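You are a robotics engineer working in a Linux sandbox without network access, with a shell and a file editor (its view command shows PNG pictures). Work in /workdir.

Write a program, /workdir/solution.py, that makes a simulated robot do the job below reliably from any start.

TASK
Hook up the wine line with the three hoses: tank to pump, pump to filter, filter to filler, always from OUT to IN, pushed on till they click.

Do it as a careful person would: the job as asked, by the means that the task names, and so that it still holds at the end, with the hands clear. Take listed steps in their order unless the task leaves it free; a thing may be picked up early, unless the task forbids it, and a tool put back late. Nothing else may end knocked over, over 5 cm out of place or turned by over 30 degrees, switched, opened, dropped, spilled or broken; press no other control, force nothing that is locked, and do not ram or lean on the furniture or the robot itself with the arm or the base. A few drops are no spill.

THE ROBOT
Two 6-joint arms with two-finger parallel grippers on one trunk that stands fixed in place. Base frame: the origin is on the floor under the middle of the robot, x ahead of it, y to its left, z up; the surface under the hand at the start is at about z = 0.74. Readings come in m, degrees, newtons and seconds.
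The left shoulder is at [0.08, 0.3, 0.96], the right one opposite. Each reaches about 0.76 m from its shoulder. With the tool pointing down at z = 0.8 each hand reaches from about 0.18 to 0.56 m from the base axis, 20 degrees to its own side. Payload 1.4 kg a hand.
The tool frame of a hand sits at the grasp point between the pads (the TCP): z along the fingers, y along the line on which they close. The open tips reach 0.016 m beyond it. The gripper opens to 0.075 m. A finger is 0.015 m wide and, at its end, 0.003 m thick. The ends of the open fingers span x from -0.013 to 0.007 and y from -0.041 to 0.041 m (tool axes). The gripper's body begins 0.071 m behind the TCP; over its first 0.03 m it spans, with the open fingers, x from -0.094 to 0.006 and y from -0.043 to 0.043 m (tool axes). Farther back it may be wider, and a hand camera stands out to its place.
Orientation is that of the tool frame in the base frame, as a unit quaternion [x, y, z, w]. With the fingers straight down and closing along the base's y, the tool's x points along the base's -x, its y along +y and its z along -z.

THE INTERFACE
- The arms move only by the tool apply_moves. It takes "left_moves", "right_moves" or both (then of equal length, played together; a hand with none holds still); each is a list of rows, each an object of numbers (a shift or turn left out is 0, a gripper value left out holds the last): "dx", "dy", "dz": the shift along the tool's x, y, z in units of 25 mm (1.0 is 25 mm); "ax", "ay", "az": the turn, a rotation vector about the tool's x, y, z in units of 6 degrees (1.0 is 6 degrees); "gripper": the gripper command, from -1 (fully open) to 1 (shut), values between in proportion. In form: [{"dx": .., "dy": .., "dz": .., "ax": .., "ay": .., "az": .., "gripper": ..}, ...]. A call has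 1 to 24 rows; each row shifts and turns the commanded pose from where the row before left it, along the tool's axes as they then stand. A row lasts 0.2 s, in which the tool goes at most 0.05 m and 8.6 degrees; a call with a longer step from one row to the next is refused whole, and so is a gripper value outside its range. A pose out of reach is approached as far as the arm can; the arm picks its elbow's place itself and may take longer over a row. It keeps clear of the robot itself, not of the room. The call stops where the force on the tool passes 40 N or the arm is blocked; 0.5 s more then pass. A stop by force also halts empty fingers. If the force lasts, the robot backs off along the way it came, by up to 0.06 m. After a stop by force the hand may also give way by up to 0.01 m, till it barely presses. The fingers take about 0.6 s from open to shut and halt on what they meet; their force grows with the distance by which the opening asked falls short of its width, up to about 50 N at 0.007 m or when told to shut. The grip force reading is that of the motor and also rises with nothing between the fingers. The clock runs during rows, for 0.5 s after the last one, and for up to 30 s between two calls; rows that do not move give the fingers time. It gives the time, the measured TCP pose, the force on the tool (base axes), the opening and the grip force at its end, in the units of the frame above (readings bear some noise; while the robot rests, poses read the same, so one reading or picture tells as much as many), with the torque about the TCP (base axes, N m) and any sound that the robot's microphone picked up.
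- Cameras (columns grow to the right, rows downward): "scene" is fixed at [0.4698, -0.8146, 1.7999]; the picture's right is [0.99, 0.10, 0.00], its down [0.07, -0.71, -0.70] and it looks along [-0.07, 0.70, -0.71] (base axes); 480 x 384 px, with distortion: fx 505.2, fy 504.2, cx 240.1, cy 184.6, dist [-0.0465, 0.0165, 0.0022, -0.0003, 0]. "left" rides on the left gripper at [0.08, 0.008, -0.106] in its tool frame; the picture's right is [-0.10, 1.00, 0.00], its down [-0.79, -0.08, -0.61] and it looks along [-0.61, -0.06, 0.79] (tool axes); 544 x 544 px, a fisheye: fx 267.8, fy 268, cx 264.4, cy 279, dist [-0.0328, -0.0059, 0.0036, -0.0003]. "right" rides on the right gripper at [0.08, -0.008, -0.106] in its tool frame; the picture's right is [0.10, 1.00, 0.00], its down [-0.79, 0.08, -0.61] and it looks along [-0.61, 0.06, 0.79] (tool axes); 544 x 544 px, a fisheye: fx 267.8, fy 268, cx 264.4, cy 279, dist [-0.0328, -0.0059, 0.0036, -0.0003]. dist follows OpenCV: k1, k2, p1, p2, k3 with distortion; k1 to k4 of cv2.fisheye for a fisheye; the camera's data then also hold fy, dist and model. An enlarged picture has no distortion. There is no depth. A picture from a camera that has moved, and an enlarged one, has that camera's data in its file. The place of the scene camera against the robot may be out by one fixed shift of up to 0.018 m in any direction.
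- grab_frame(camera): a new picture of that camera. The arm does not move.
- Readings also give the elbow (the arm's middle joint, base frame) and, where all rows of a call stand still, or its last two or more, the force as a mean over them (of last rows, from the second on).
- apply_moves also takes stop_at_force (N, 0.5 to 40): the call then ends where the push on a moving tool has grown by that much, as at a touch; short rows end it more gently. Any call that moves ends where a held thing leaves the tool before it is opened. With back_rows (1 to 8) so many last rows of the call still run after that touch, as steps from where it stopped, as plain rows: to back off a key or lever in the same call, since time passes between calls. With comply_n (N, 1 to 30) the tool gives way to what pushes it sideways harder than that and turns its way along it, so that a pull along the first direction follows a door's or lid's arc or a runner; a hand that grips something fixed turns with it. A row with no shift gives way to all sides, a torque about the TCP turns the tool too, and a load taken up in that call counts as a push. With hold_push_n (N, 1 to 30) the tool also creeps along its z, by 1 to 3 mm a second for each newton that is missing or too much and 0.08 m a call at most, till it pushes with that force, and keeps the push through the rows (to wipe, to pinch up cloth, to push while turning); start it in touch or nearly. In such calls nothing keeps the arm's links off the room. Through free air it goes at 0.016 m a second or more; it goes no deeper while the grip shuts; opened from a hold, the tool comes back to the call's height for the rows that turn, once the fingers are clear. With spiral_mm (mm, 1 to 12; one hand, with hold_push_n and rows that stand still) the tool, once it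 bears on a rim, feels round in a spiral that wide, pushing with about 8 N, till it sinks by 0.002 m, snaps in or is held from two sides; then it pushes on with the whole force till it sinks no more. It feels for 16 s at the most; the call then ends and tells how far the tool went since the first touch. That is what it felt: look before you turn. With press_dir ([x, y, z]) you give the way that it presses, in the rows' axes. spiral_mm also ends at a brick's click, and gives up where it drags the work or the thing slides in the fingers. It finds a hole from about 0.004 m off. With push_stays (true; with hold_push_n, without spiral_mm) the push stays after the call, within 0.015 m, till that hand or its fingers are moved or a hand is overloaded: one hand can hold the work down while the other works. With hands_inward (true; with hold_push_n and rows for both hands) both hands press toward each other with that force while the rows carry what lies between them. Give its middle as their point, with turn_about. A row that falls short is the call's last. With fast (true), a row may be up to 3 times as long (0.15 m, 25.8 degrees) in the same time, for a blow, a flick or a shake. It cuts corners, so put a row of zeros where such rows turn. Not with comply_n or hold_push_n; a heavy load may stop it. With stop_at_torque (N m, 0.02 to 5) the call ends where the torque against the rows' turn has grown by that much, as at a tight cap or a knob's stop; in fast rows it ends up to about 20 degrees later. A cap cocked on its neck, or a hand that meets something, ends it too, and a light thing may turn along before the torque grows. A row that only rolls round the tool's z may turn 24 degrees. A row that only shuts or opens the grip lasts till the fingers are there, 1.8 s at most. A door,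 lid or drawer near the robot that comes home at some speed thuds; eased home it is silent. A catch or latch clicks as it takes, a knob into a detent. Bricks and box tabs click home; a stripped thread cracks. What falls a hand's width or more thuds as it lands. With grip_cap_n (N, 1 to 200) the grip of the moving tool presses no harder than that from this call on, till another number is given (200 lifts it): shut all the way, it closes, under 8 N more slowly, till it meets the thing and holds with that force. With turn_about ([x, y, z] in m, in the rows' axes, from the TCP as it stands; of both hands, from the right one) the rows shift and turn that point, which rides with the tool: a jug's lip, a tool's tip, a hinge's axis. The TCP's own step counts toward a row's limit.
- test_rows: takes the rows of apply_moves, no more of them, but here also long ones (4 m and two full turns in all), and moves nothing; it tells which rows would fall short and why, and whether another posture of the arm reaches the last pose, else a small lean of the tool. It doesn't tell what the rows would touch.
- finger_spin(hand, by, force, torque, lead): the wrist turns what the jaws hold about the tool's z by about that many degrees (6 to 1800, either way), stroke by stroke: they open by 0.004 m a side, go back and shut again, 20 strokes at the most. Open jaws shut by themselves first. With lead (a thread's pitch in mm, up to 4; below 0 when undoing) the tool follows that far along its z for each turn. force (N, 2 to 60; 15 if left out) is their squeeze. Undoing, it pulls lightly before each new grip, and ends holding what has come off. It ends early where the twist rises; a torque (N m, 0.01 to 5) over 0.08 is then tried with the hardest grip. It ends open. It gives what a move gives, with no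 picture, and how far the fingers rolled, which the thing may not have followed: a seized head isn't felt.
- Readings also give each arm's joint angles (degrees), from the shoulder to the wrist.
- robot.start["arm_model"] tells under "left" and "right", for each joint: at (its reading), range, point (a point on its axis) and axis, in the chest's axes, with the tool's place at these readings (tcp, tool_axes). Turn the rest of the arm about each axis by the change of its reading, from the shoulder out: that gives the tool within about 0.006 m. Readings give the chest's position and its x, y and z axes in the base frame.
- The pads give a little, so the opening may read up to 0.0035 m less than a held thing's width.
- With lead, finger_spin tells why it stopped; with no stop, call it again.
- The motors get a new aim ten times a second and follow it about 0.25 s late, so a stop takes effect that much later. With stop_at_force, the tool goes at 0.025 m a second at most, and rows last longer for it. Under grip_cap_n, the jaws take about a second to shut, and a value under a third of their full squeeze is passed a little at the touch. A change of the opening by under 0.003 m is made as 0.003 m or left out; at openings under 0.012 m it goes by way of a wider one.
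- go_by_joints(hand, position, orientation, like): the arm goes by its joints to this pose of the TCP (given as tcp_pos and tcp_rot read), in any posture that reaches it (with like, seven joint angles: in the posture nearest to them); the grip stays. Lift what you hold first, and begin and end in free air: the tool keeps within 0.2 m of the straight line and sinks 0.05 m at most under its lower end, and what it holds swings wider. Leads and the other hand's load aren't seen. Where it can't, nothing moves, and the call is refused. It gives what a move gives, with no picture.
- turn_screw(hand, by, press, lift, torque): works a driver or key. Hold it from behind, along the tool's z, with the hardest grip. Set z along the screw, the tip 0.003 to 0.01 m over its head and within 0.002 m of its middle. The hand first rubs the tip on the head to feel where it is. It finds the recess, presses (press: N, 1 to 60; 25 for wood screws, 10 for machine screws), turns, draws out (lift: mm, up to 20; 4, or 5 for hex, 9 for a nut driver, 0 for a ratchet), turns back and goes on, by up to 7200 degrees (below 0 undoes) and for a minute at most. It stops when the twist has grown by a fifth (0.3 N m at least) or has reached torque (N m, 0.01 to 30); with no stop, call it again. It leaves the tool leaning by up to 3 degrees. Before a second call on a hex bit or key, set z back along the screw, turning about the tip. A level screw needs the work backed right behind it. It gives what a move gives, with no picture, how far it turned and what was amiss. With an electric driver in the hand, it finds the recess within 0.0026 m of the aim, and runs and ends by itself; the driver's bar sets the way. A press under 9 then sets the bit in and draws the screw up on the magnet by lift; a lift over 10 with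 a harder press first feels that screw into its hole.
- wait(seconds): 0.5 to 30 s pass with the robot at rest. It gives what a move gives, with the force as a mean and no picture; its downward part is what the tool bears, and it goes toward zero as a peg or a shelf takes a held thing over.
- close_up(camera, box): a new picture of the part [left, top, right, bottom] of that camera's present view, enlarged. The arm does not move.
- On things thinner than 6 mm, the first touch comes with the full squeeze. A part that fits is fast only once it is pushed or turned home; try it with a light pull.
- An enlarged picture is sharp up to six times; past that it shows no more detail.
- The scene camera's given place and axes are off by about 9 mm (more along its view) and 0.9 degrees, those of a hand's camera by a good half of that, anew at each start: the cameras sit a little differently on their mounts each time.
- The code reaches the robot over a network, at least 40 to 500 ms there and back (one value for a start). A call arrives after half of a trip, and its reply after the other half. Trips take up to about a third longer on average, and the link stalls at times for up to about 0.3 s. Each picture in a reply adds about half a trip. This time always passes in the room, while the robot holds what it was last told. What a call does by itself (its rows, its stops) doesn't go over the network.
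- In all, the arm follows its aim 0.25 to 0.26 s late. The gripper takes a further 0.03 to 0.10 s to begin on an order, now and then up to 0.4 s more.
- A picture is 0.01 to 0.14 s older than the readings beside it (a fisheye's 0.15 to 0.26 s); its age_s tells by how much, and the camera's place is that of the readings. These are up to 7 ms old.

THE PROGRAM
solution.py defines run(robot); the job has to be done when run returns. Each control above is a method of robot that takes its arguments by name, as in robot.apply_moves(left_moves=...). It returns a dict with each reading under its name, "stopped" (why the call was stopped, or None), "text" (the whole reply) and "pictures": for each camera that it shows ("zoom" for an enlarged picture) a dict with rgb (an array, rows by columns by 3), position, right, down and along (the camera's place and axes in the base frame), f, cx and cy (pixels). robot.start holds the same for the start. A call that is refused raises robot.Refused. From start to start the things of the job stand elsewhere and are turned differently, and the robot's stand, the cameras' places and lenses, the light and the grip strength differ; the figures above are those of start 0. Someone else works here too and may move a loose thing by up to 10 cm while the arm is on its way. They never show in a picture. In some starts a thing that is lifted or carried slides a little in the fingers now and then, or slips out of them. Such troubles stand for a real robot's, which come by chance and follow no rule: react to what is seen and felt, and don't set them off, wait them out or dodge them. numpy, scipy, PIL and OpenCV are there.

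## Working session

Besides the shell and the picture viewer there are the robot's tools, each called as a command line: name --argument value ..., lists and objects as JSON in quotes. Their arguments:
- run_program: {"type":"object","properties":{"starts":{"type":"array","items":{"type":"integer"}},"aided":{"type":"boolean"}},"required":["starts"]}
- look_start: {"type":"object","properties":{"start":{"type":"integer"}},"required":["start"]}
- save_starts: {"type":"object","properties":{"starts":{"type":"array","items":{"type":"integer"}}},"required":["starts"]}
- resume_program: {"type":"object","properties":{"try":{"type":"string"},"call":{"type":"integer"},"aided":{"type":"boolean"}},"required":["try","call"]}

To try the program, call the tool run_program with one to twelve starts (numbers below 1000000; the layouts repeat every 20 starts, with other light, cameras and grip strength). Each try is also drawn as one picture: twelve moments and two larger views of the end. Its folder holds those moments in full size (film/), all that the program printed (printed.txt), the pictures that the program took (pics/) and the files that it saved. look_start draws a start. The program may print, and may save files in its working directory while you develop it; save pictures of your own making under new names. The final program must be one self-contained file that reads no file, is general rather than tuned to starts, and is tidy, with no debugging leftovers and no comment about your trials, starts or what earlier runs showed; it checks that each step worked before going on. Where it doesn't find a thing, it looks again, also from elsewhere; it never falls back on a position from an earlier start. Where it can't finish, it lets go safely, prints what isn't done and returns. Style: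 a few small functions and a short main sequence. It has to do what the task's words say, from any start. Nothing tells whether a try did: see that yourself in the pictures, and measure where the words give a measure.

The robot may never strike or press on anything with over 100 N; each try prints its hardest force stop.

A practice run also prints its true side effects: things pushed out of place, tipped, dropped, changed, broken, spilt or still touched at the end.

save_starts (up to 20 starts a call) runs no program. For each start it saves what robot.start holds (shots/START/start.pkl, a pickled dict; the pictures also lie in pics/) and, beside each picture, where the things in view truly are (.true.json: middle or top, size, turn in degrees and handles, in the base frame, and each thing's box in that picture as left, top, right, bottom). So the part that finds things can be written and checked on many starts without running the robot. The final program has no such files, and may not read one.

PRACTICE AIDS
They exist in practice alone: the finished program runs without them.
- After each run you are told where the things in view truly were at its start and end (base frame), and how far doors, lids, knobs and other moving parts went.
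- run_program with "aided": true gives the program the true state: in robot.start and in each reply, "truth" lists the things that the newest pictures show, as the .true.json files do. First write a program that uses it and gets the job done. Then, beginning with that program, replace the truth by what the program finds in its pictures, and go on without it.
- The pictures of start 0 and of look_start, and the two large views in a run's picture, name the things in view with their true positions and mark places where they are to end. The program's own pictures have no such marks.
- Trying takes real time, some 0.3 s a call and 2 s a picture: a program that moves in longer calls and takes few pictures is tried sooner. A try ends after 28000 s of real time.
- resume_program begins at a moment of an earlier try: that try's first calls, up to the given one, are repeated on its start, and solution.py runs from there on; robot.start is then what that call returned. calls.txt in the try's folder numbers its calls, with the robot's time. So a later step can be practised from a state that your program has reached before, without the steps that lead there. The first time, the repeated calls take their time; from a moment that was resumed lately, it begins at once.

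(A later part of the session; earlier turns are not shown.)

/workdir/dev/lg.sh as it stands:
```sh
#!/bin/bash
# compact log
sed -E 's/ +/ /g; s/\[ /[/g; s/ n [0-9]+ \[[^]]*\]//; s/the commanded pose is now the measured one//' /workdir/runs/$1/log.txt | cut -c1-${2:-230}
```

run_program --starts '[14,1,3,4,7,9,11,15,16,17,18,19]'

```text
start 14: the program ran to its end; ended at 794 s after 553 calls; force stops 1, the hardest at 40 N; side effects: none; picture: runs/027_start14/film.png
truly, at the start (base frame, m): wine hose middle [0.42, 0.328, 0.745]; hose coupling middle [0.554, 0.367, 0.749], turned -111.0 degrees; hose coupling middle [0.493, 0.208, 0.749], turned -111.0 degrees; wine hose middle [0.375, 0.009, 0.745]; hose coupling middle [0.515, 0.013, 0.749], turned -126.0 degrees; hose coupling middle [0.416, -0.125, 0.749], turned -126.0 degrees; wine hose middle [0.276, -0.295, 0.743]; hose coupling middle [0.378, -0.2, 0.749], turned -84.0 degrees; hose coupling middle [0.396, -0.367, 0.749], turned -84.0 degrees
truly, at the end (base frame, m): wine hose middle [0.434, 0.154, 0.768]; hose coupling middle [0.535, 0.27, 0.79], turned -90.0 degrees; hose coupling middle [0.535, 0.032, 0.79], turned -91.0 degrees; wine hose middle [0.432, -0.011, 0.765]; hose coupling middle [0.535, 0.098, 0.79], turned -90.0 degrees; hose coupling middle [0.535, -0.122, 0.79], turned -90.0 degrees; wine hose middle [0.427, -0.273, 0.766]; hose coupling middle [0.535, -0.188, 0.79], turned -90.0 degrees; hose coupling middle [0.535, -0.36, 0.79], turned -90.0 degrees
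[791.0] The line is hooked up.
[793.6] real 1138

start 1: the program ran to its end; ended at 764 s after 484 calls; force stops 0; side effects: none; picture: runs/027_start1/film.png
truly, at the start (base frame, m): wine hose middle [0.315, 0.252, 0.745]; hose coupling middle [0.433, 0.326, 0.749], turned -95.0 degrees; hose coupling middle [0.418, 0.157, 0.749], turned -95.0 degrees; wine hose middle [0.257, -0.017, 0.744]; hose coupling middle [0.319, 0.109, 0.749], turned -64.0 degrees; hose coupling middle [0.395, -0.043, 0.749], turned -64.0 degrees; wine hose middle [0.236, -0.248, 0.744]; hose coupling middle [0.355, -0.176, 0.749], turned -96.0 degrees; hose coupling middle [0.338, -0.344, 0.749], turned -96.0 degrees
truly, at the end (base frame, m): wine hose middle [0.384, 0.15, 0.768]; hose coupling middle [0.485, 0.27, 0.79], turned -90.0 degrees; hose coupling middle [0.485, 0.032, 0.79], turned -90.0 degrees; wine hose middle [0.382, -0.011, 0.765]; hose coupling middle [0.485, 0.098, 0.79], turned -90.0 degrees; hose coupling middle [0.485, -0.122, 0.79], turned -90.0 degrees; wine hose middle [0.377, -0.273, 0.766]; hose coupling middle [0.485, -0.188, 0.79], turned -89.0 degrees; hose coupling middle [0.485, -0.36, 0.79], turned -91.0 degrees
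[287.8] PUMP OUT: the left hand was stopped: stopped in row 5 (left hand): the held thing left the tool; the commanded pose is now the measured one
[760.6] The line is hooked up.
[763.9] real 1071

start 3: the program ran to its end; ended at 679 s after 483 calls; force stops 0; side effects: none; picture: runs/027_start3/film.png
truly, at the start (base frame, m): wine hose middle [0.328, 0.254, 0.745]; hose coupling middle [0.432, 0.348, 0.749], turned -85.0 degrees; hose coupling middle [0.446, 0.178, 0.749], turned -85.0 degrees; wine hose middle [0.304, -0.057, 0.745]; hose coupling middle [0.342, 0.077, 0.749], turned -53.0 degrees; hose coupling middle [0.444, -0.059, 0.749], turned -53.0 degrees; wine hose middle [0.33, -0.358, 0.745]; hose coupling middle [0.38, -0.227, 0.749], turned -58.0 degrees; hose coupling middle [0.469, -0.372, 0.749], turned -58.0 degrees
truly, at the end (base frame, m): wine hose middle [0.385, 0.201, 0.765]; hose coupling middle [0.484, 0.32, 0.79], turned -90.0 degrees; hose coupling middle [0.485, 0.082, 0.79], turned -90.0 degrees; wine hose middle [0.382, 0.039, 0.767]; hose coupling middle [0.485, 0.148, 0.79], turned -90.0 degrees; hose coupling middle [0.485, -0.072, 0.79], turned -90.0 degrees; wine hose middle [0.377, -0.224, 0.766]; hose coupling middle [0.485, -0.138, 0.79], turned -90.0 degrees; hose coupling middle [0.485, -0.31, 0.79], turned -90.0 degrees
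[480.8] FILTER OUT: the coupling is not where it was
[675.8] The line is hooked up.
[678.7] real 980

start 4: the program ran to its end; ended at 630 s after 401 calls; force stops 0; side effects: none; picture: runs/027_start4/film.png
truly, at the start (base frame, m): wine hose middle [0.347, 0.216, 0.745]; hose coupling middle [0.448, 0.313, 0.749], turned -83.0 degrees; hose coupling middle [0.468, 0.145, 0.749], turned -83.0 degrees; wine hose middle [0.394, 0.012, 0.745]; hose coupling middle [0.497, 0.107, 0.749], turned -84.0 degrees; hose coupling middle [0.514, -0.063, 0.749], turned -84.0 degrees; wine hose middle [0.37, -0.307, 0.745]; hose coupling middle [0.483, -0.224, 0.749], turned -91.0 degrees; hose coupling middle [0.48, -0.394, 0.749], turned -91.0 degrees
truly, at the end (base frame, m): wine hose middle [0.434, 0.151, 0.768]; hose coupling middle [0.535, 0.27, 0.79], turned -90.0 degrees; hose coupling middle [0.535, 0.032, 0.79], turned -90.0 degrees; wine hose middle [0.433, -0.01, 0.765]; hose coupling middle [0.535, 0.098, 0.79], turned -90.0 degrees; hose coupling middle [0.535, -0.122, 0.79], turned -90.0 degrees; wine hose middle [0.427, -0.274, 0.766]; hose coupling middle [0.535, -0.188, 0.79], turned -90.0 degrees; hose coupling middle [0.535, -0.36, 0.79], turned -90.0 degrees
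[626.9] The line is hooked up.
[630.3] real 914

start 7: the program ran to its end; ended at 642 s after 449 calls; force stops 0; side effects: none; picture: runs/027_start7/film.png
truly, at the start (base frame, m): wine hose middle [0.238, 0.355, 0.744]; hose coupling middle [0.362, 0.419, 0.749], turned -100.0 degrees; hose coupling middle [0.333, 0.252, 0.749], turned -100.0 degrees; wine hose middle [0.283, 0.086, 0.745]; hose coupling middle [0.395, 0.17, 0.749], turned -90.0 degrees; hose coupling middle [0.394, 0.0, 0.749], turned -90.0 degrees; wine hose middle [0.278, -0.133, 0.745]; hose coupling middle [0.415, -0.103, 0.749], turned -115.0 degrees; hose coupling middle [0.344, -0.257, 0.749], turned -115.0 degrees
truly, at the end (base frame, m): wine hose middle [0.385, 0.301, 0.765]; hose coupling middle [0.485, 0.42, 0.79], turned -90.0 degrees; hose coupling middle [0.485, 0.182, 0.79], turned -90.0 degrees; wine hose middle [0.382, 0.14, 0.767]; hose coupling middle [0.485, 0.248, 0.79], turned -90.0 degrees; hose coupling middle [0.485, 0.028, 0.79], turned -91.0 degrees; wine hose middle [0.377, -0.123, 0.766]; hose coupling middle [0.485, -0.038, 0.79], turned -90.0 degrees; hose coupling middle [0.485, -0.21, 0.79], turned -90.0 degrees
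[194.4] PUMP IN: the left hand was stopped: stopped in row 5 (left hand): the held thing left the tool; the commanded pose is now the measured one
[639.2] The line is hooked up.
[642.4] real 971

start 9: the program ran to its end; ended at 698 s after 443 calls; force stops 0; side effects: none; picture: runs/027_start9/film.png
truly, at the start (base frame, m): wine hose middle [0.271, 0.273, 0.745]; hose coupling middle [0.369, 0.373, 0.749], turned -82.0 degrees; hose coupling middle [0.394, 0.205, 0.749], turned -82.0 degrees; wine hose middle [0.289, 0.038, 0.745]; hose coupling middle [0.385, 0.139, 0.749], turned -81.0 degrees; hose coupling middle [0.412, -0.029, 0.749], turned -81.0 degrees; wine hose middle [0.29, -0.17, 0.745]; hose coupling middle [0.429, -0.157, 0.749], turned -122.0 degrees; hose coupling middle [0.339, -0.301, 0.749], turned -122.0 degrees
truly, at the end (base frame, m): wine hose middle [0.385, 0.251, 0.765]; hose coupling middle [0.485, 0.37, 0.79], turned -90.0 degrees; hose coupling middle [0.485, 0.132, 0.79], turned -90.0 degrees; wine hose middle [0.382, 0.089, 0.767]; hose coupling middle [0.485, 0.198, 0.79], turned -90.0 degrees; hose coupling middle [0.485, -0.022, 0.79], turned -90.0 degrees; wine hose middle [0.377, -0.173, 0.766]; hose coupling middle [0.485, -0.088, 0.79], turned -89.0 degrees; hose coupling middle [0.484, -0.26, 0.79], turned -90.0 degrees
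[694.5] The line is hooked up.
[698.1] real 983

start 11: the program ran to its end; ended at 841 s after 499 calls; force stops 0; side effects: none; picture: runs/027_start11/film.png
truly, at the start (base frame, m): wine hose middle [0.297, 0.211, 0.744]; hose coupling middle [0.415, 0.287, 0.749], turned -95.0 degrees; hose coupling middle [0.401, 0.117, 0.749], turned -95.0 degrees; wine hose middle [0.312, -0.057, 0.745]; hose coupling middle [0.404, 0.048, 0.749], turned -79.0 degrees; hose coupling middle [0.437, -0.119, 0.749], turned -79.0 degrees; wine hose middle [0.365, -0.273, 0.745]; hose coupling middle [0.48, -0.193, 0.749], turned -93.0 degrees; hose coupling middle [0.472, -0.363, 0.749], turned -93.0 degrees
truly, at the end (base frame, m): wine hose middle [0.435, 0.151, 0.765]; hose coupling middle [0.535, 0.27, 0.79], turned -90.0 degrees; hose coupling middle [0.535, 0.032, 0.79], turned -90.0 degrees; wine hose middle [0.432, -0.011, 0.767]; hose coupling middle [0.535, 0.098, 0.79], turned -90.0 degrees; hose coupling middle [0.535, -0.122, 0.79], turned -90.0 degrees; wine hose middle [0.427, -0.274, 0.766]; hose coupling middle [0.535, -0.188, 0.79], turned -90.0 degrees; hose coupling middle [0.535, -0.36, 0.79], turned -90.0 degrees
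[206.0] PUMP IN: the coupling has slid too far in the fingers
[240.1] PUMP IN: the coupling is not where it was
[276.4] PUMP IN: the coupling is not where it was
[837.3] The line is hooked up.
[840.8] real 1134

start 15: the program ran to its end; ended at 709 s after 471 calls; force stops 0; side effects: none; picture: runs/027_start15/film.png
truly, at the start (base frame, m): wine hose middle [0.307, 0.13, 0.745]; hose coupling middle [0.4, 0.235, 0.749], turned -79.0 degrees; hose coupling middle [0.433, 0.068, 0.749], turned -79.0 degrees; wine hose middle [0.33, -0.065, 0.745]; hose coupling middle [0.46, -0.012, 0.749], turned -105.0 degrees; hose coupling middle [0.415, -0.176, 0.749], turned -105.0 degrees; wine hose middle [0.309, -0.407, 0.745]; hose coupling middle [0.407, -0.307, 0.749], turned -81.0 degrees; hose coupling middle [0.432, -0.475, 0.749], turned -81.0 degrees
truly, at the end (base frame, m): wine hose middle [0.435, 0.102, 0.765]; hose coupling middle [0.535, 0.22, 0.79], turned -90.0 degrees; hose coupling middle [0.535, -0.018, 0.79], turned -91.0 degrees; wine hose middle [0.432, -0.06, 0.766]; hose coupling middle [0.535, 0.048, 0.79], turned -90.0 degrees; hose coupling middle [0.535, -0.172, 0.79], turned -90.0 degrees; wine hose middle [0.427, -0.323, 0.766]; hose coupling middle [0.535, -0.238, 0.79], turned -89.0 degrees; hose coupling middle [0.535, -0.41, 0.79], turned -90.0 degrees
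[346.6] PUMP OUT: the coupling has slid too far in the fingers
[705.9] The line is hooked up.
[708.7] real 1005

start 16: the program ran to its end; ended at 756 s after 437 calls; force stops 0; side effects: none; picture: runs/027_start16/film.png
truly, at the start (base frame, m): wine hose middle [0.337, 0.326, 0.745]; hose coupling middle [0.44, 0.42, 0.749], turned -85.0 degrees; hose coupling middle [0.456, 0.251, 0.749], turned -88.0 degrees; wine hose middle [0.294, 0.13, 0.744]; hose coupling middle [0.394, 0.212, 0.749], turned -93.0 degrees; hose coupling middle [0.417, 0.066, 0.749], turned -81.0 degrees; wine hose middle [0.363, -0.234, 0.745]; hose coupling middle [0.425, -0.108, 0.749], turned -64.0 degrees; hose coupling middle [0.501, -0.261, 0.749], turned -64.0 degrees
truly, at the end (base frame, m): wine hose middle [0.435, 0.301, 0.765]; hose coupling middle [0.535, 0.42, 0.79], turned -89.0 degrees; hose coupling middle [0.535, 0.182, 0.79], turned -90.0 degrees; wine hose middle [0.431, 0.14, 0.768]; hose coupling middle [0.535, 0.248, 0.79], turned -90.0 degrees; hose coupling middle [0.535, 0.028, 0.79], turned -91.0 degrees; wine hose middle [0.427, -0.124, 0.766]; hose coupling middle [0.535, -0.038, 0.79], turned -89.0 degrees; hose coupling middle [0.535, -0.21, 0.79], turned -90.0 degrees
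[227.8] PUMP IN: the coupling is not where it was
[751.2] The line is hooked up.
[755.7] real 1027

start 17: the program ran to its end; ended at 773 s after 413 calls; force stops 0; side effects: none; picture: runs/027_start17/film.png
truly, at the start (base frame, m): wine hose middle [0.295, 0.286, 0.745]; hose coupling middle [0.36, 0.41, 0.749], turned -64.0 degrees; hose coupling middle [0.431, 0.257, 0.75], turned -65.0 degrees; wine hose middle [0.399, 0.203, 0.745]; hose coupling middle [0.515, 0.281, 0.749], turned -94.0 degrees; hose coupling middle [0.505, 0.111, 0.749], turned -93.0 degrees; wine hose middle [0.325, -0.224, 0.745]; hose coupling middle [0.393, -0.102, 0.749], turned -66.0 degrees; hose coupling middle [0.461, -0.257, 0.749], turned -66.0 degrees
truly, at the end (base frame, m): wine hose middle [0.434, 0.301, 0.769]; hose coupling middle [0.535, 0.42, 0.79], turned -90.0 degrees; hose coupling middle [0.535, 0.182, 0.79], turned -90.0 degrees; wine hose middle [0.432, 0.141, 0.765]; hose coupling middle [0.535, 0.248, 0.79], turned -90.0 degrees; hose coupling middle [0.535, 0.028, 0.79], turned -92.0 degrees; wine hose middle [0.427, -0.124, 0.766]; hose coupling middle [0.535, -0.038, 0.79], turned -90.0 degrees; hose coupling middle [0.535, -0.21, 0.79], turned -90.0 degrees
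[768.2] The line is hooked up.
[773.0] real 1040

start 18: the program ran to its end; ended at 609 s after 416 calls; force stops 0; side effects: none; picture: runs/027_start18/film.png
truly, at the start (base frame, m): wine hose middle [0.348, 0.253, 0.745]; hose coupling middle [0.464, 0.331, 0.749], turned -93.0 degrees; hose coupling middle [0.454, 0.161, 0.749], turned -93.0 degrees; wine hose middle [0.324, -0.077, 0.745]; hose coupling middle [0.408, 0.035, 0.749], turned -74.0 degrees; hose coupling middle [0.454, -0.129, 0.749], turned -74.0 degrees; wine hose middle [0.295, -0.267, 0.745]; hose coupling middle [0.397, -0.172, 0.749], turned -84.0 degrees; hose coupling middle [0.414, -0.341, 0.749], turned -84.0 degrees
truly, at the end (base frame, m): wine hose middle [0.385, 0.201, 0.765]; hose coupling middle [0.485, 0.32, 0.79], turned -90.0 degrees; hose coupling middle [0.485, 0.082, 0.79], turned -90.0 degrees; wine hose middle [0.382, 0.039, 0.766]; hose coupling middle [0.485, 0.148, 0.79], turned -90.0 degrees; hose coupling middle [0.485, -0.072, 0.79], turned -90.0 degrees; wine hose middle [0.377, -0.224, 0.766]; hose coupling middle [0.485, -0.138, 0.79], turned -89.0 degrees; hose coupling middle [0.485, -0.31, 0.79], turned -90.0 degrees
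[606.0] The line is hooked up.
[609.1] real 887

start 19: the program crashed; ended at 677 s after 362 calls; force stops 0; side effects: none; picture: runs/027_start19/film.png
truly, at the start (base frame, m): wine hose middle [0.264, 0.166, 0.745]; hose coupling middle [0.367, 0.261, 0.749], turned -85.0 degrees; hose coupling middle [0.382, 0.091, 0.749], turned -85.0 degrees; wine hose middle [0.312, -0.1, 0.746]; hose coupling middle [0.435, -0.021, 0.749], turned -91.0 degrees; hose coupling middle [0.41, -0.188, 0.751], turned -89.0 degrees; wine hose middle [0.297, -0.258, 0.748]; hose coupling middle [0.429, -0.234, 0.749], turned -121.0 degrees; hose coupling middle [0.358, -0.39, 0.749], turned -122.0 degrees
truly, at the end (base frame, m): wine hose middle [0.385, 0.152, 0.765]; hose coupling middle [0.485, 0.27, 0.79], turned -90.0 degrees; hose coupling middle [0.485, 0.032, 0.79], turned -90.0 degrees; wine hose middle [0.382, -0.011, 0.765]; hose coupling middle [0.485, 0.098, 0.79], turned -90.0 degrees; hose coupling middle [0.485, -0.121, 0.79], turned -93.0 degrees; wine hose middle [0.263, -0.143, 0.747]; hose coupling middle [0.395, -0.089, 0.751], turned -109.0 degrees; hose coupling middle [0.333, -0.279, 0.749], turned -120.0 degrees
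[672.6] real 940
Traceback (most recent call last):
  File "solution.py", line 1118, in run
    try: _run(robot)
         ~~~~^^^^^^^
  File "solution.py", line 1031, in run
    if not any(all([hook_up(hands, link, port, ports.values()) for link in links for port in link]) for _ in range(4)):
           ~~~^^^^^^^^^^^^^^^^^^^^^^^^^^^^^^^^^^^^^^^^^^^^^^^^^^^^^^^^^^^^^^^^^^^^^^^^^^^^^^^^^^^^^^^^^^^^^^^^^^^^^^^^
  File "solution.py", line 1031, in <genexpr>
    if not any(all([hook_up(hands, link, port, ports.values()) for link in links for port in link]) for _ in range(4)):
                    ~~~~~~~^^^^^^^^^^^^^^^^^^^^^^^^^^^^^^^^^^^
  File "solution.py", line 1018, in hook_up
    push_home(hand, port) if coupling else fetch(hands, link, port, ports)
                                           ~~~~~^^^^^^^^^^^^^^^^^^^^^^^^^^
  File "solution.py", line 986, in fetch
    return draw_clear(hand, hose, 0.012 + 0.018 * min(port.draws, 4))
  File "solution.py", line 824, in draw_clear
    grip, tilt, shift = hose.way_out(least)
                        ~~~~~~~~~~~~^^^^^^^
  File "solution.py", line 1067, in new
    r = old(*a, **k); after(r, *a, **k); return r
  File "solution.py", line 764, in way_out
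    grips = [self.coupling] + [lying(self.track[i], heading(self.track[i - 2] - self.track[i + 2]), -GRIP_POINT[0])
                                                                                ~~~~~~~~~~^^^^^^^
IndexError: index 8 is out of bounds for axis 0 with size 8
```

```bash
cd /workdir; dev/lg.sh 027_start19 260 | grep "view\|end for\|way_out\|drift\|^[A-Z]\|feel\|!.*stopped=s\|occupant" | tail -40; ls runs/027_start19; echo; dev/lg.sh 027_start14 260 | grep "end for\|way_out\|drift\|^[A-Z]\|feel\|!.*stopped=s"
```

```text
view t=65.6 [(0, [360, -396], -32, 4, 11, 14), (1, [438, -26], -4, 5, 9, 16), (2, [384, 86], 4, 3, 7, 334), (3, [370, 256], 4, 2, 7, 331), (4, [430, -242], -32, 0, 12, 15), (5, [412, -196], 4, 1, 9, 13)]
 end for TANK OUT [389. 257.3] 4 hindrance 0.1 room 26
 feel t=96.5 True off by [-0.8 -0.3 -0.4] F [-3.4 -0.7 3. ]
 occupant t=178.2 TANK OUT short -0.5 share 0.87
 occupant t=184.5 PUMP IN short inf share 0.00
view t=191.0 [(0, [386, 84], -16, 5, 11, 332), (1, [360, -400], -32, 3, 12, 13), (2, [438, -28], -4, 4, 10, 17), (3, [430, -244], -32, 1, 12, 16), (4, [412, -196], 4, 2, 9, 13), (5, [517, 277], 0, 0, 13, 418)]
 end for PUMP IN [404.3 78.8] -16 hindrance 0.0 room 44
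 feel t=221.8 False off by [-1.4 2. 0.2] F [-2.8 0.7 4. ]
 occupant t=277.7 PUMP IN short -0.4 share 0.91
 occupant t=283.1 PUMP OUT short inf share 0.00
view t=294.1 [(0, [364, -394], -28, 2, 7, 9), (1, [416, -192], 0, 3, 6, 9), (2, [436, -240], -32, 0, 6, 10), (3, [440, -22], 0, 1, 7, 12)]
 end for PUMP OUT [459. -22.] 0 hindrance 0.0 room 34
 feel t=327.1 False off by [3.6 1.5 0.2] F [-0.8 -0.6 4.4]
 occupant t=421.3 PUMP OUT short 0.1 share 0.92
 occupant t=432.2 FILTER IN short inf share 0.00
view t=438.6 [(0, [426, -200], -28, 3, 6, 9), (1, [430, -240], -56, 2, 6, 12), (2, [362, -394], -48, 1, 6, 9), (3, [526, 117], 0, 0, 7, 13)]
 end for FILTER IN [442.8 -208.9] -28 hindrance 1.7 room 32
 way_out grip [-37.1 -1.6 0. ] tilt 45 shift [20. 30. 0.]
 drift [5. -1. 0.]
 feel t=462.3 True off by [-0.3 0.7 8.4] F [-2. -0.9 1.3]
 occupant t=478.3 FILTER IN short inf share 0.00
view t=484.2 [(0, [452, -210], -56, 2, 6, 10), (1, [448, -170], -24, 3, 6, 8), (2, [358, -386], -60, 0, 6, 8), (3, [525, 114], 0, 1, 5, 11)]
 end for FILTER IN [465.4 -177.7] -24 hindrance 1.7 room 13
 way_out grip [-45.2 -1.9 0. ] tilt 45 shift [-30. 50. 0.]
 drift [7. -2. 0.]
 feel t=506.5 True off by [2.1 -2.4 8.6] F [0.9 2. -0.9]
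 occupant t=522.9 FILTER IN short inf share 0.00
view t=529.1 [(0, [420, -158], -52, 1, 6, 12), (1, [350, -330], -52, 0, 6, 8), (2, [414, -120], -24, 3, 7, 8), (3, [525, 120], 0, 2, 8, 13)]
 end for FILTER IN [431.4 -127.7] -24 hindrance 1.7 room 47
 feel t=557.5 False off by [-1.3 2.7 3.1] F [-1.8 -0.7 6.3]
 occupant t=617.0 FILTER IN short -0.1 share 0.89
 occupant t=622.3 FILTER OUT short inf share 0.00
view t=628.5 [(0, [350, -326], -48, 1, 10, 333), (1, [470, -148], -40, 0, 11, 336)]
 end for FILTER OUT [484.6 -160.2] -40 hindrance 20.2 room -60
 way_out grip [-69.7 5.5 0. ] tilt 45 shift [-80. 20. 0.]
 drift [10. -11. 0.]
 feel t=650.4 True off by [1.1 -1.8 8.7] F [-1.7 0.8 0.8]
 occupant t=666.4 FILTER OUT short inf share 0.00
view t=672.6 [(0, [338, -282], -32, 1, 45, 326), (1, [402, -88], 152, 0, 319, 999)]
 end for FILTER OUT [385.2 -79.1] 152 hindrance 33.7 room -100
calls.txt
film
film.png
fits0.png
fits1.png
log.txt
maps.png
pics
printed.txt
solution.py
view0.pkl
view1.pkl
view2.pkl
view3.pkl
view4.pkl
view5.pkl
view6.pkl
view7.pkl

 end for TANK OUT [581.9 363.5] -20 hindrance 15.5 room -46
 way_out grip [-53. -0. 0.] tilt 45 shift [-60. 20. 0.]
 drift [-7. -3. 0.]
 feel t=72.8 True off by [0.2 -0.5 2.4] F [-0.9 0.2 2.2]
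 end for TANK OUT [519.9 385.5] -20 hindrance 0.0 room 16
 feel t=113.9 False off by [-0.2 -1.5 -1.1] F [-5.6 -1. 5.6]
 end for PUMP IN [511.4 221.2] 36 hindrance 0.0 room 12
 feel t=196.5 False off by [0.5 0.4 0.8] F [-2.9 1.9 1.9]
 end for PUMP OUT [537.4 -3.2] -36 hindrance 20.7 room -58
 way_out grip [-93.2 2.4 0. ] tilt 45 shift [-70. 30. 0.]
 drift [5. -7. 0.]
 feel t=278.1 True off by [1.2 -0.4 3. ] F [-2.3 0.7 2. ]
 end for PUMP OUT [516.8 25.1] -28 hindrance 11.4 room -31
 way_out grip [-44.8 2.1 0. ] tilt 45 shift [-50. 10. 0.]
 drift [-8. 5. 0.]
 feel t=322.1 True off by [-0.3 -2. 3.1] F [-2. 1.7 3.9]
 end for PUMP OUT [501.4 28.8] -36 hindrance 8.6 room -22
 way_out grip [-29. 0.5 0. ] tilt 45 shift [-30. 60. 0.]
 drift [-6. 0. 0.]
 feel t=365.2 True off by [-1.2 0.3 3.1] F [-1.4 1.2 2. ]
 end for PUMP OUT [502.6 82. ] -12 hindrance 1.6 room 39
 feel t=413.6 False off by [1.6 -1.6 1.3] F [-3.2 1.8 1.9]
 end for FILTER IN [437.4 -141.2] -36 hindrance 0.4 room 86
 feel t=489.8 False off by [-1.1 0.3 0.7] F [-1.5 -0.5 1.7]
 end for FILTER OUT [403. -200.7] 4 hindrance 0.1 room 40
 feel t=564.5 False off by [-0.9 1. -0.2] F [-3.7 -0.4 5.3]
 end for FILLER IN [422.1 -386.1] -32 hindrance 0.1 room 77
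 feel t=643.2 False off by [0.7 0.1 1.1] F [-1.5 1.6 2.9]
 feel t=719.4 False off by [-0.5 -0.8 -1.5] F [-4.7 2.3 1.5]
 ! t=738.5 left stopped=stopped in row 4 (left hand): the force on the tool passed its limit at 40 N (the readings are from after the stop);  heard=None F=[-1.8, -1.0, 1.6]
The line is hooked up.
```

View /workdir/runs/027_start19/maps.png

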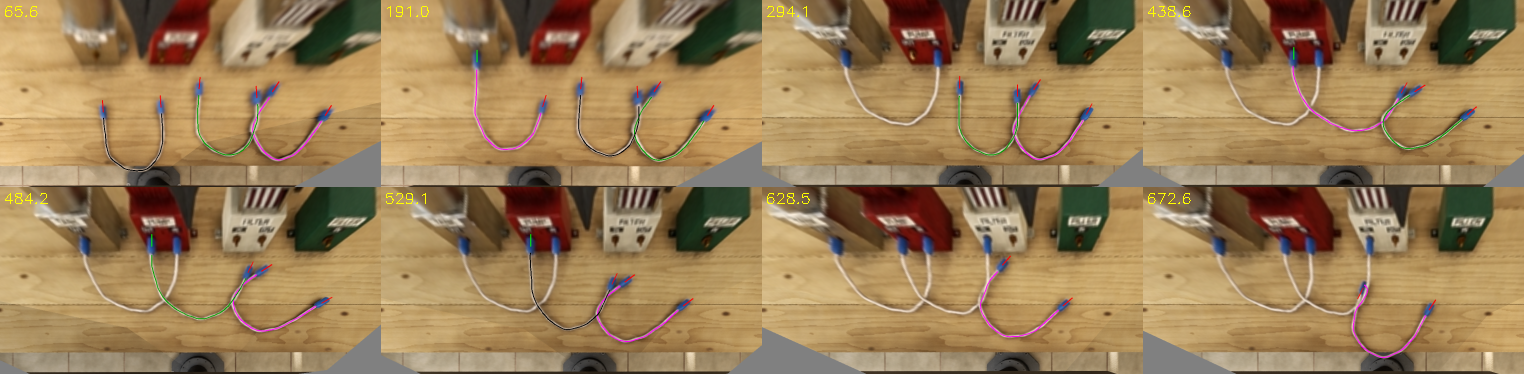

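```bash
cd /workdir; dev/lg.sh 027_start14 330 | grep -v "fronts\|coupling t=" | tail -32; echo; for s in 1 3 4 7 9 11 15 16 17 18; do echo "== $s"; dev/lg.sh 027_start$s 200 | grep "occupant" | awk '{printf "%s_%s:%s ", $3,$4,$6}'; echo; done
```

```text
 feel t=643.2 False off by [0.7 0.1 1.1] F [-1.5 1.6 2.9]
 width 0.017
 dock t=650.8 mouth [-58.2 -0. -0.9] rot [0.1 0.4 0. ] held [23.1 0. 5.8] [-0. 0. -0.3] 0.84 F [-3.3 -0.5 1.9]
 dock t=652.6 mouth [-33.8 -0.3 1.1] rot [0.1 -0.1 0.4] held [22.3 -0.2 5.8] [-0. 0.4 -0.4] 0.89 F [-3. -0.5 1.2]
 dock t=654.2 mouth [-26.7 0.9 2.1] rot [0.1 -0.3 -0.4] held [22.7 0.1 5.6] [-0. 0.2 -0.3] 0.85 F [-3.8 0.2 1.5]
 dock t=655.7 mouth [-24.6 0.4 1. ] rot [-0.1 -0.1 -0.3] held [23. -0.2 5.6] [-0. 0. -0.4] 0.83 F [-3.2 -0.3 0.9]
 dock t=663.2 mouth [-15.4 -0.1 0.1] rot [-0.1 -0.3 0.1] held [22.6 -0.1 5.8] [-0. 0.4 -0.4] 0.88 F [-7.6 0.5 -1.6]
 ! t=678.0 right stopped=None heard=snap F=[-22.3, -0.3, 0.0]
 push FILLER IN clicked=True [[-7,1,3],[-6,-3,1],[-8,0,-2],[-10,2,-4],[-10,0,-5],[-12,-2,-3],[-7,0,0],[-12,0,-1],[-14,-1,2],[-17,0,0],[-27,0,2],[-22,0,0],[-22,0,0],[-23,2,0],[-23,-1,6],[-8,-2,6],[-9,2,2],[0,-1,2]]
 occupant t=694.0 FILLER IN short -0.1 share 0.94
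 occupant t=700.0 TANK OUT short -0.2 share 0.92
 occupant t=704.3 PUMP IN short 2.0 share 0.92
 occupant t=707.8 PUMP IN short 2.0 share 0.87
 feel t=719.4 False off by [-0.5 -0.8 -1.5] F [-4.7 2.3 1.5]
 width 0.017
 dock t=720.5 mouth [-8.2 -0.1 -0. ] rot [0. -0.2 -1.5] held [26. 0.3 9.3] [-0.1 0. 0.9] 0.81 F [-4.1 3. 1.6]
 dock t=725.9 mouth [-8.2 -0.1 -0. ] rot [-0. -0.2 -0.7] held [25.6 0.1 9.5] [-0.1 0.1 0.4] 0.73 F [-16.3 2.2 2. ]
 ! t=738.5 left stopped=stopped in row 4 (left hand): the force on the tool passed its limit at 40 N (the readings are from after the stop);  heard=None F=[-1.8, -1.0, 1.6]
 push PUMP IN clicked=False [[-6,0,0],[-8,-2,3],[-16,2,2],[-19,0,2],[-18,-2,3],[-15,-5,2],[-25,5,3],[-29,1,5],[-33,0,8],[-33,-3,9],[-2,-1,2]]
 occupant t=745.1 PUMP IN short -0.0 share 0.92
 occupant t=748.4 PUMP OUT short -0.1 share 0.92
 occupant t=756.1 FILTER IN short -0.2 share 0.89
 occupant t=759.1 FILTER OUT short -0.2 share 0.93
 occupant t=762.8 FILLER IN short -0.1 share 0.93
 occupant t=768.9 TANK OUT short -0.3 share 0.91
 occupant t=773.1 PUMP IN short -0.1 share 0.92
 occupant t=776.3 PUMP OUT short 0.0 share 0.91
 occupant t=784.1 FILTER IN short -0.1 share 0.88
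 occupant t=787.3 FILTER OUT short -0.0 share 0.94
 occupant t=791.0 FILLER IN short -0.2 share 0.93
The line is hooked up.
real 1138

== 1
TANK_OUT:inf TANK_OUT:0.2 PUMP_IN:inf PUMP_IN:-0.2 PUMP_OUT:inf PUMP_OUT:inf PUMP_OUT:inf PUMP_OUT:0.1 FILTER_IN:inf FILTER_IN:-0.1 FILTER_OUT:inf FILTER_OUT:0.2 FILLER_IN:inf FILLER_IN:-0.0 TANK_OUT:-0.0 PUMP_IN:-0.2 PUMP_OUT:0.0 FILTER_IN:-0.1 FILTER_OUT:0.2 FILLER_IN:0.0 
== 3
TANK_OUT:inf TANK_OUT:0.3 PUMP_IN:inf PUMP_IN:-0.1 PUMP_OUT:inf PUMP_OUT:-0.0 FILTER_IN:inf FILTER_IN:-0.2 FILTER_OUT:inf FILTER_OUT:inf FILTER_OUT:inf FILTER_OUT:-0.1 FILLER_IN:inf FILLER_IN:0.0 TANK_OUT:0.3 PUMP_IN:-0.2 PUMP_OUT:-0.1 FILTER_IN:-0.1 FILTER_OUT:-0.2 FILLER_IN:-0.0 
== 4
TANK_OUT:inf TANK_OUT:-0.4 PUMP_IN:inf PUMP_IN:-0.3 PUMP_OUT:inf PUMP_OUT:-0.1 FILTER_IN:inf FILTER_IN:-0.2 FILTER_OUT:inf FILTER_OUT:-0.2 FILLER_IN:inf FILLER_IN:-0.4 TANK_OUT:-0.2 PUMP_IN:-0.7 PUMP_OUT:-0.2 FILTER_IN:-0.3 FILTER_OUT:-0.1 FILLER_IN:-0.2 
== 7
TANK_OUT:inf TANK_OUT:-0.2 PUMP_IN:inf PUMP_IN:inf PUMP_IN:-0.1 PUMP_OUT:inf PUMP_OUT:-0.1 FILTER_IN:inf FILTER_IN:-0.0 FILTER_OUT:inf FILTER_OUT:-0.1 FILLER_IN:inf FILLER_IN:-0.3 TANK_OUT:-0.1 PUMP_IN:-0.3 PUMP_OUT:-0.1 FILTER_IN:-0.0 FILTER_OUT:-0.1 FILLER_IN:-0.1 
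== 9
TANK_OUT:inf TANK_OUT:-0.3 PUMP_IN:inf PUMP_IN:-0.1 PUMP_OUT:inf PUMP_OUT:inf PUMP_OUT:0.3 FILTER_IN:inf FILTER_IN:-0.1 FILTER_OUT:inf FILTER_OUT:0.0 FILLER_IN:inf FILLER_IN:-0.1 TANK_OUT:-0.3 PUMP_IN:-0.2 PUMP_OUT:0.0 FILTER_IN:-0.1 FILTER_OUT:-0.1 FILLER_IN:0.0 
== 11
TANK_OUT:inf TANK_OUT:-0.0 PUMP_IN:inf PUMP_IN:inf PUMP_IN:inf PUMP_IN:inf PUMP_IN:inf PUMP_IN:-0.3 PUMP_OUT:inf PUMP_OUT:-0.1 FILTER_IN:inf FILTER_IN:-0.1 FILTER_OUT:inf FILTER_OUT:0.1 FILLER_IN:inf FILLER_IN:-0.2 TANK_OUT:-0.1 PUMP_IN:-0.3 PUMP_OUT:-0.1 FILTER_IN:-0.1 FILTER_OUT:0.0 FILLER_IN:-0.3 
== 15
TANK_OUT:inf TANK_OUT:-0.2 PUMP_IN:inf PUMP_IN:-0.1 PUMP_OUT:inf PUMP_OUT:inf PUMP_OUT:inf PUMP_OUT:0.1 FILTER_IN:inf FILTER_IN:0.0 FILTER_OUT:inf FILTER_OUT:0.0 FILLER_IN:inf FILLER_IN:-0.7 TANK_OUT:-0.4 PUMP_IN:-0.4 PUMP_OUT:0.0 FILTER_IN:0.0 FILTER_OUT:0.1 FILLER_IN:-0.6 
== 16
TANK_OUT:inf TANK_OUT:-0.2 PUMP_IN:inf PUMP_IN:inf PUMP_IN:-0.3 PUMP_OUT:inf PUMP_OUT:-0.1 FILTER_IN:inf FILTER_IN:0.0 FILTER_OUT:inf FILTER_OUT:-0.1 FILLER_IN:inf FILLER_IN:-0.2 TANK_OUT:0.0 PUMP_IN:-0.1 PUMP_OUT:-0.4 FILTER_IN:-0.1 FILTER_OUT:0.0 FILLER_IN:-0.1 
== 17
TANK_OUT:inf TANK_OUT:-0.4 PUMP_IN:inf PUMP_IN:-0.3 PUMP_OUT:inf PUMP_OUT:-0.3 FILTER_IN:inf FILTER_IN:-0.1 FILTER_OUT:inf FILTER_OUT:-0.0 FILLER_IN:inf FILLER_IN:0.1 TANK_OUT:-0.5 PUMP_IN:-0.6 PUMP_OUT:-0.3 FILTER_IN:-0.1 FILTER_OUT:-0.3 FILLER_IN:0.0 
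== 18
TANK_OUT:inf TANK_OUT:-0.2 PUMP_IN:inf PUMP_IN:-0.3 PUMP_OUT:inf PUMP_OUT:-0.3 FILTER_IN:inf FILTER_IN:-0.2 FILTER_OUT:inf FILTER_OUT:0.0 FILLER_IN:inf FILLER_IN:-0.5 TANK_OUT:-0.2 PUMP_IN:-0.6 PUMP_OUT:-0.2 FILTER_IN:-0.1 FILTER_OUT:-0.0 FILLER_IN:-0.6 
```

```bash
cd /workdir; cat dev/t14.py; echo; cat dev/t16.py; for s in 1 3 4 7 9 11 15 16 17 18; do echo "== $s"; dev/lg.sh 027_start$s 120 | grep "push \|^[A-Z]\|way_out" | cut -c1-60; done
```

```text
import sys,pickle
src=''.join(open('/workdir/dev/'+f).read() for f in 'p1_head.py p1b_tips.py p1c_map.py p2_hand.py p3_job.py'.split()); exec(src)
def load(f):
    pics,link,ps=pickle.load(open(f,'rb')); ports=[]
    for fr,w,c,fi in ps:
        p=Port(fr,w,c); p.filled=fi; ports.append(p)
    return pics,[[p for p in ports if str(p)==n][0] for n in link],ports
def rgbmap(pics):
    grid = np.dstack([*(np.indices(MAP_SIZE) * MM + MAP_CORNER[:, None, None]), np.full(MAP_SIZE, MAP_LEVEL)])
    rgb, inside = np.full((*MAP_SIZE, 3), 128, np.uint8), np.zeros(MAP_SIZE)
    for pic in pics:
        px = project(pic, grid); m = np.minimum(px, 543 - px).min(2); rgb[m > inside] = sample(pic['rgb'], px)[m > inside]; inside = np.maximum(inside, m)
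    return rgb
q = lambda p: ((np.asarray(p)[..., :2] - MAP_CORNER) / MM)[..., ::-1].astype(np.int32)
def draw(v,pics):
    im=rgbmap(pics)
    for i, (at, deg) in enumerate(v.ends):
        cv2.line(im, q(at), q(at + directions(deg) * 0.035), (255, 0, 0) if i in v.loose else (0, 255, 0), 2)
        if v.mates.get(i, -1) > i: cv2.polylines(im, [q(v.hoses[i][v.mates[i]][1])], False, [(255, 0, 255), (0, 160, 0), (0, 0, 0)][i % 3], 1)
    return im
if __name__=='__main__':
    pics,link,ports=load(sys.argv[1]); v=Overview(pics,link,ports)
    cv2.imwrite('/workdir/view/m.png',draw(v,pics)[::-1,::-1,::-1])

exec(open('/workdir/dev/t14.py').read().split("if __name__")[0]); import time
np.set_printoptions(suppress=True,precision=0)
ims=[]
for f in '026_start14/view3 026_start14/view4 026_start12/view3 026_start12/view4 026_start10/view3 026_start10/view4 026_start6/view2 026_start6/view7 026_start2/view1 021_start0/view5 021_start5/view3 021_start13/view10'.split():
    pics,link,ports=load('/workdir/runs/'+f+'.pkl'); v=Overview(pics,link,ports); i=int(link[0].filled); h=v.end_for(link[i],link[1-i]); im=draw(v,pics); out=[]
    for least,c in ((0.03,(255,255,0)),(0.048,(0,255,255)),(0.084,(255,255,255))):
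        t=time.time(); g,tilt,sh=h.way_out(least); out.append((round(within(h.coupling,g[0])[0]*1000),tilt,(sh[:2]*1000).round().tolist()))
        m=place(h.coupling,-0.019*X); cv2.arrowedLine(im,q(m),q(m+sh),c,2); cv2.circle(im,q(place(g,GRIP_POINT)),5,c,2)
    print(f,len(v.ends),round(h.hindrance(h.coupling),1),out,round(time.time()-t,1))
    c=q(h.coupling[0])[0]; c=np.clip(c,220,1020); ims.append(im[150:600,c-220:c+220][::-1,::-1,::-1])
cv2.imwrite('/workdir/view/m.png',cv2.resize(np.vstack([np.hstack(ims[i:i+4]) for i in (0,4,8)]),None,fx=.75,fy=.75,interpolation=cv2.INTER_AREA))
== 1
 push TANK OUT clicked=True [[-3,0,0],[-3,0,-3],[-6,1,-4],[-
 push PUMP IN clicked=True [[-2,-3,0],[-3,-1,2],[-6,0,0],[-8
 way_out grip [-37. 0. 0.] tilt -8 shift [70. 30. 0.]
PUMP OUT: the left hand was stopped: stopped in row 5 (left 
 way_out grip [-53. -0. 0.] tilt -8 shift [80. 20. 0.]
 push PUMP OUT clicked=True [[0,-4,1],[-8,3,-2],[-5,-3,0],[-
 push FILTER IN clicked=True [[-2,2,-1],[-3,-1,1],[-8,0,-1],
 push FILTER OUT clicked=True [[-2,0,0],[-5,-1,-2],[-4,3,-4]
 push FILLER IN clicked=True [[-3,1,1],[-8,0,1],[-5,1,-4],[-
The line is hooked up.
== 3
 push TANK OUT clicked=True [[-7,-1,-1],[-7,0,-1],[-7,0,-2],
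 push PUMP IN clicked=True [[-3,-2,0],[-7,1,-2],[-8,1,-1],[-
 push PUMP OUT clicked=True [[-6,1,0],[-8,-1,-1],[-5,-1,-1],
 push FILTER IN clicked=True [[-5,1,1],[-4,-1,-1],[-6,2,-2],
 way_out grip [-37. 0.9 0. ] tilt 45 shift [30. 10. 0.]
 push FILTER OUT clicked=False [[-1,2,-1],[-4,1,-1],[-3,0,-2
FILTER OUT: the coupling is not where it was
 push FILTER OUT clicked=True [[-1,2,0],[-3,2,-2],[-10,-3,2]
 push FILLER IN clicked=True [[-1,0,0],[-1,0,-2],[-7,1,-2],[
The line is hooked up.
== 4
 push TANK OUT clicked=True [[-3,0,2],[-6,0,-1],[-8,1,0],[-1
 push PUMP IN clicked=True [[-3,-3,2],[-5,-1,1],[-9,2,-1],[-
 push PUMP OUT clicked=True [[-6,0,0],[-3,-3,-2],[-11,2,0],[
 push FILTER IN clicked=True [[-1,0,1],[-4,0,0],[-6,2,-1],[-
 push FILTER OUT clicked=True [[-1,1,1],[-9,-1,0],[-4,3,-1],
 push FILLER IN clicked=True [[-2,0,0],[-6,0,-2],[-8,1,-1],[
The line is hooked up.
== 7
 push TANK OUT clicked=True [[-6,0,2],[-5,2,1],[-6,0,0],[-12
PUMP IN: the left hand was stopped: stopped in row 5 (left h
 push PUMP IN clicked=True [[-5,0,0],[-6,0,1],[-8,2,-1],[-11
 push PUMP OUT clicked=True [[-1,-1,1],[-5,0,-2],[-4,1,0],[-
 push FILTER IN clicked=True [[-2,-3,0],[-1,-4,-1],[-8,5,-1]
 push FILTER OUT clicked=True [[-4,0,0],[-8,0,0],[-8,4,1],[-
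 push FILLER IN clicked=True [[-4,0,1],[-4,-1,0],[-6,2,-4],[
The line is hooked up.
== 9
 push TANK OUT clicked=True [[0,1,-3],[-5,-1,-1],[-4,0,0],[-
 push PUMP IN clicked=True [[-1,-2,0],[-2,-1,-1],[-4,-1,-1],
 way_out grip [-69. 0.8 0. ] tilt -8 shift [-30. -20. 0.]
 push PUMP OUT clicked=True [[-2,1,1],[-4,0,-4],[-7,-2,-2],[
 push FILTER IN clicked=True [[-3,1,-2],[-6,-1,0],[-9,1,-1],
 push FILTER OUT clicked=True [[-2,0,0],[-5,2,1],[-8,-1,-2],
 push FILLER IN clicked=True [[-6,-1,-1],[-8,1,0],[-6,0,0],[
The line is hooked up.
== 11
 push TANK OUT clicked=True [[-5,0,2],[-7,1,-1],[-7,0,0],[-1
PUMP IN: the coupling has slid too far in the fingers
PUMP IN: the coupling is not where it was
PUMP IN: the coupling is not where it was
 way_out grip [0. 0. 0.] tilt 45 shift [30. -10. 0.]
 push PUMP IN clicked=True [[-3,-2,0],[-5,-2,-1],[-10,4,1],[
 push PUMP OUT clicked=True [[-7,0,2],[-6,0,2],[-8,-2,-2],[-
 push FILTER IN clicked=True [[-7,-2,0],[-4,3,-1],[-2,3,-1],
 push FILTER OUT clicked=True [[0,2,0],[-7,-2,-2],[-2,1,-1],
 push FILLER IN clicked=True [[-5,0,-1],[-9,1,0],[-5,0,-1],[
The line is hooked up.
== 15
 push TANK OUT clicked=True [[-2,0,0],[-4,0,0],[-7,1,0],[-6,
 push PUMP IN clicked=True [[-4,-1,2],[-7,-2,0],[-10,3,-3],[
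 way_out grip [-76.9 -1.7 0. ] tilt 45 shift [-30. -20. 0.]
PUMP OUT: the coupling has slid too far in the fingers
 push PUMP OUT clicked=True [[-1,-4,0],[-6,3,-1],[-4,-5,-1],
 push FILTER IN clicked=True [[-1,1,1],[-7,-1,-2],[-2,2,-1],
 push FILTER OUT clicked=True [[-6,-1,2],[-6,1,-2],[-11,0,0]
 push FILLER IN clicked=True [[-7,1,1],[-1,-2,0],[-10,1,-1],
The line is hooked up.
== 16
 push TANK OUT clicked=True [[-1,1,0],[-2,0,0],[-9,0,-1],[-6
PUMP IN: the coupling is not where it was
 push PUMP IN clicked=True [[-1,-1,0],[-6,2,0],[-6,-1,-1],[-
 push PUMP OUT clicked=True [[-6,0,0],[-4,0,1],[-7,0,-3],[-6
 push FILTER IN clicked=True [[-7,0,1],[-6,-4,0],[-5,-2,1],[
 push FILTER OUT clicked=True [[-6,1,0],[-5,2,1],[-9,-3,-2],
 push FILLER IN clicked=True [[-6,-1,0],[-6,1,-1],[-6,0,0],[
The line is hooked up.
== 17
 push TANK OUT clicked=True [[-2,2,-1],[-4,-1,1],[-10,0,0],[
 push PUMP IN clicked=True [[-3,-2,0],[-3,0,-1],[-11,2,-1],[
 push PUMP OUT clicked=True [[-7,2,0],[-4,-2,2],[-11,0,0],[-
 push FILTER IN clicked=True [[-8,2,2],[-7,-4,0],[-11,3,-2],
 push FILTER OUT clicked=True [[-4,2,-2],[-6,1,0],[-7,2,0],[
 push FILLER IN clicked=True [[-6,-2,1],[-8,0,0],[-10,-1,-2]
The line is hooked up.
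== 18
 push TANK OUT clicked=True [[1,-1,-1],[-4,1,-1],[-9,0,-2],[
 push PUMP IN clicked=True [[-6,0,0],[-5,-1,0],[-4,-4,-1],[-
 push PUMP OUT clicked=True [[-5,0,0],[-7,0,-1],[-10,-2,0],[
 push FILTER IN clicked=True [[-4,-1,1],[-8,1,-1],[-4,4,-2],
 push FILTER OUT clicked=True [[-5,3,2],[-10,-3,-1],[-7,1,0]
 push FILLER IN clicked=True [[-2,0,0],[-3,1,-2],[-5,1,0],[-
The line is hooked up.
```

```bash
cd /workdir; dev/lg.sh 027_start14 330 | grep -v "fronts\|coupling t=\|^view" | sed -n 18,62p; grep -c . runs/027_start14/calls.txt; grep -n "pop\|thud" runs/027_*/log.txt | cut -c1-200
```

```text
 dock t=134.8 mouth [-16.5 0. 0.2] rot [0.2 -0.3 -0.1] held [23.7 0.1 7.4] [-0.1 -0. 0.1] 0.77 F [-10.1 0.7 -1.9]
 ! t=150.9 left stopped=None heard=snap F=[-16.6, 1.1, -0.3]
 push TANK OUT clicked=True [[-1,0,1],[-4,0,1],[-10,1,-2],[-8,-1,-3],[-12,-1,-2],[-11,1,-5],[-14,-1,-2],[-13,1,-2],[-17,1,-1],[-15,0,-1],[-20,0,1],[-18,-1,2],[-15,-1,0],[-17,1,0],[-21,0,2],[-19,0,3],[-5,0,-1]]
 occupant t=163.0 TANK OUT short -0.2 share 0.91
 occupant t=167.2 PUMP IN short inf share 0.00
 end for PUMP IN [511.4 221.2] 36 hindrance 0.0 room 12
 feel t=196.5 False off by [0.5 0.4 0.8] F [-2.9 1.9 1.9]
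 width 0.0168
 dock t=204.5 mouth [-58.3 -0.8 -1. ] rot [-0. 0.4 0.5] held [23.3 -0.1 6.7] [-0. 0.6 0.1] 0.77 F [-0.4 0. 2.4]
 dock t=206.4 mouth [-32.9 -0.5 1.2] rot [-0.1 -0.7 -0. ] held [24.1 0.1 6.5] [-0. 0.3 0.1] 0.77 F [-3.8 3. 0.5]
 dock t=208.0 mouth [-27.7 -0.6 0.7] rot [-0.3 0.4 -0.3] held [23.1 0. 6.3] [-0. 0.8 0.1] 0.76 F [-3.8 3.8 1.5]
 dock t=215.7 mouth [-14.3 -0.1 0. ] rot [-0.6 -1.2 0.2] held [24.3 0.2 6.7] [-0. 0.1 0.2] 0.73 F [-5.5 -1.3 -1.6]
 ! t=228.7 left stopped=None heard=snap F=[-24.8, -0.5, 2.0]
 push PUMP IN clicked=True [[-6,1,0],[-4,-4,1],[-6,-1,-2],[-10,2,-3],[-13,0,-1],[-16,1,0],[-12,-5,1],[-21,5,1],[-23,0,3],[-22,-1,4],[-25,0,2],[-29,0,5],[-30,-2,9],[-9,-1,5],[-8,3,3],[1,-3,2]]
 occupant t=243.9 PUMP IN short -0.1 share 0.92
 occupant t=247.5 PUMP OUT short inf share 0.00
 end for PUMP OUT [537.4 -3.2] -36 hindrance 20.7 room -58
 way_out grip [-93.2 2.4 0. ] tilt 45 shift [-70. 30. 0.]
 drift [5. -7. 0.]
 feel t=278.1 True off by [1.2 -0.4 3. ] F [-2.3 0.7 2. ]
 width 0.0058
 occupant t=291.9 PUMP OUT short inf share 0.00
 reach r as the arm can: row 12 (row 12: joint 4 at its end (1 is at the shoulder); short by 0.012 m and 1.0 degrees)
 end for PUMP OUT [516.8 25.1] -28 hindrance 11.4 room -31
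 way_out grip [-44.8 2.1 0. ] tilt 45 shift [-50. 10. 0.]
 drift [-8. 5. 0.]
 feel t=322.1 True off by [-0.3 -2. 3.1] F [-2. 1.7 3.9]
 width 0.0058
 occupant t=334.9 PUMP OUT short inf share 0.00
 end for PUMP OUT [501.4 28.8] -36 hindrance 8.6 room -22
 way_out grip [-29. 0.5 0. ] tilt 45 shift [-30. 60. 0.]
 drift [-6. 0. 0.]
 feel t=365.2 True off by [-1.2 0.3 3.1] F [-1.4 1.2 2. ]
 width 0.006
 occupant t=378.7 PUMP OUT short inf share 0.00
 end for PUMP OUT [502.6 82. ] -12 hindrance 1.6 room 39
 feel t=413.6 False off by [1.6 -1.6 1.3] F [-3.2 1.8 1.9]
 width 0.017
 dock t=420.5 mouth [-55.2 1. -1.1] rot [0.2 -0.1 0.5] held [23.4 -0.2 5.7] [-0.1 0. 0. ] 0.79 F [-3.8 1.4 2.1]
 dock t=422.4 mouth [-34.3 -2. 2.5] rot [-0.3 -0.3 0.2] held [23.3 -0. 5.6] [-0.1 0. 0.1] 0.76 F [-4. 2.1 1.3]
 dock t=424.4 mouth [-26.7 -0. 1.5] rot [0.1 -0. -0.1] held [23.2 -0. 5.6] [-0.1 0.1 0.1] 0.8 F [-4.2 2.3 1.1]
 dock t=431.6 mouth [-14.9 -0. 0. ] rot [-0.2 -0.6 0.2] held [23.1 0.4 5.8] [-0.1 0.1 0.3] 0.81 F [-8.6 -0.5 -0.9]
 ! t=442.4 left stopped=None heard=snap F=[-20.7, -0.1, -2.6]
 push PUMP OUT clicked=True [[-7,-2,-1],[-7,1,0],[-9,0,-1],[-9,-1,-3],[-6,-2,-1],[-13,2,-1],[-16,0,0],[-20,0,1],[-20,-1,5],[-21,0,-3],[-25,1,4],[-27,-2,4],[-7,-1,3],[-7,1,3]]
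 occupant t=457.1 PUMP OUT short -0.0 share 0.91
553
```

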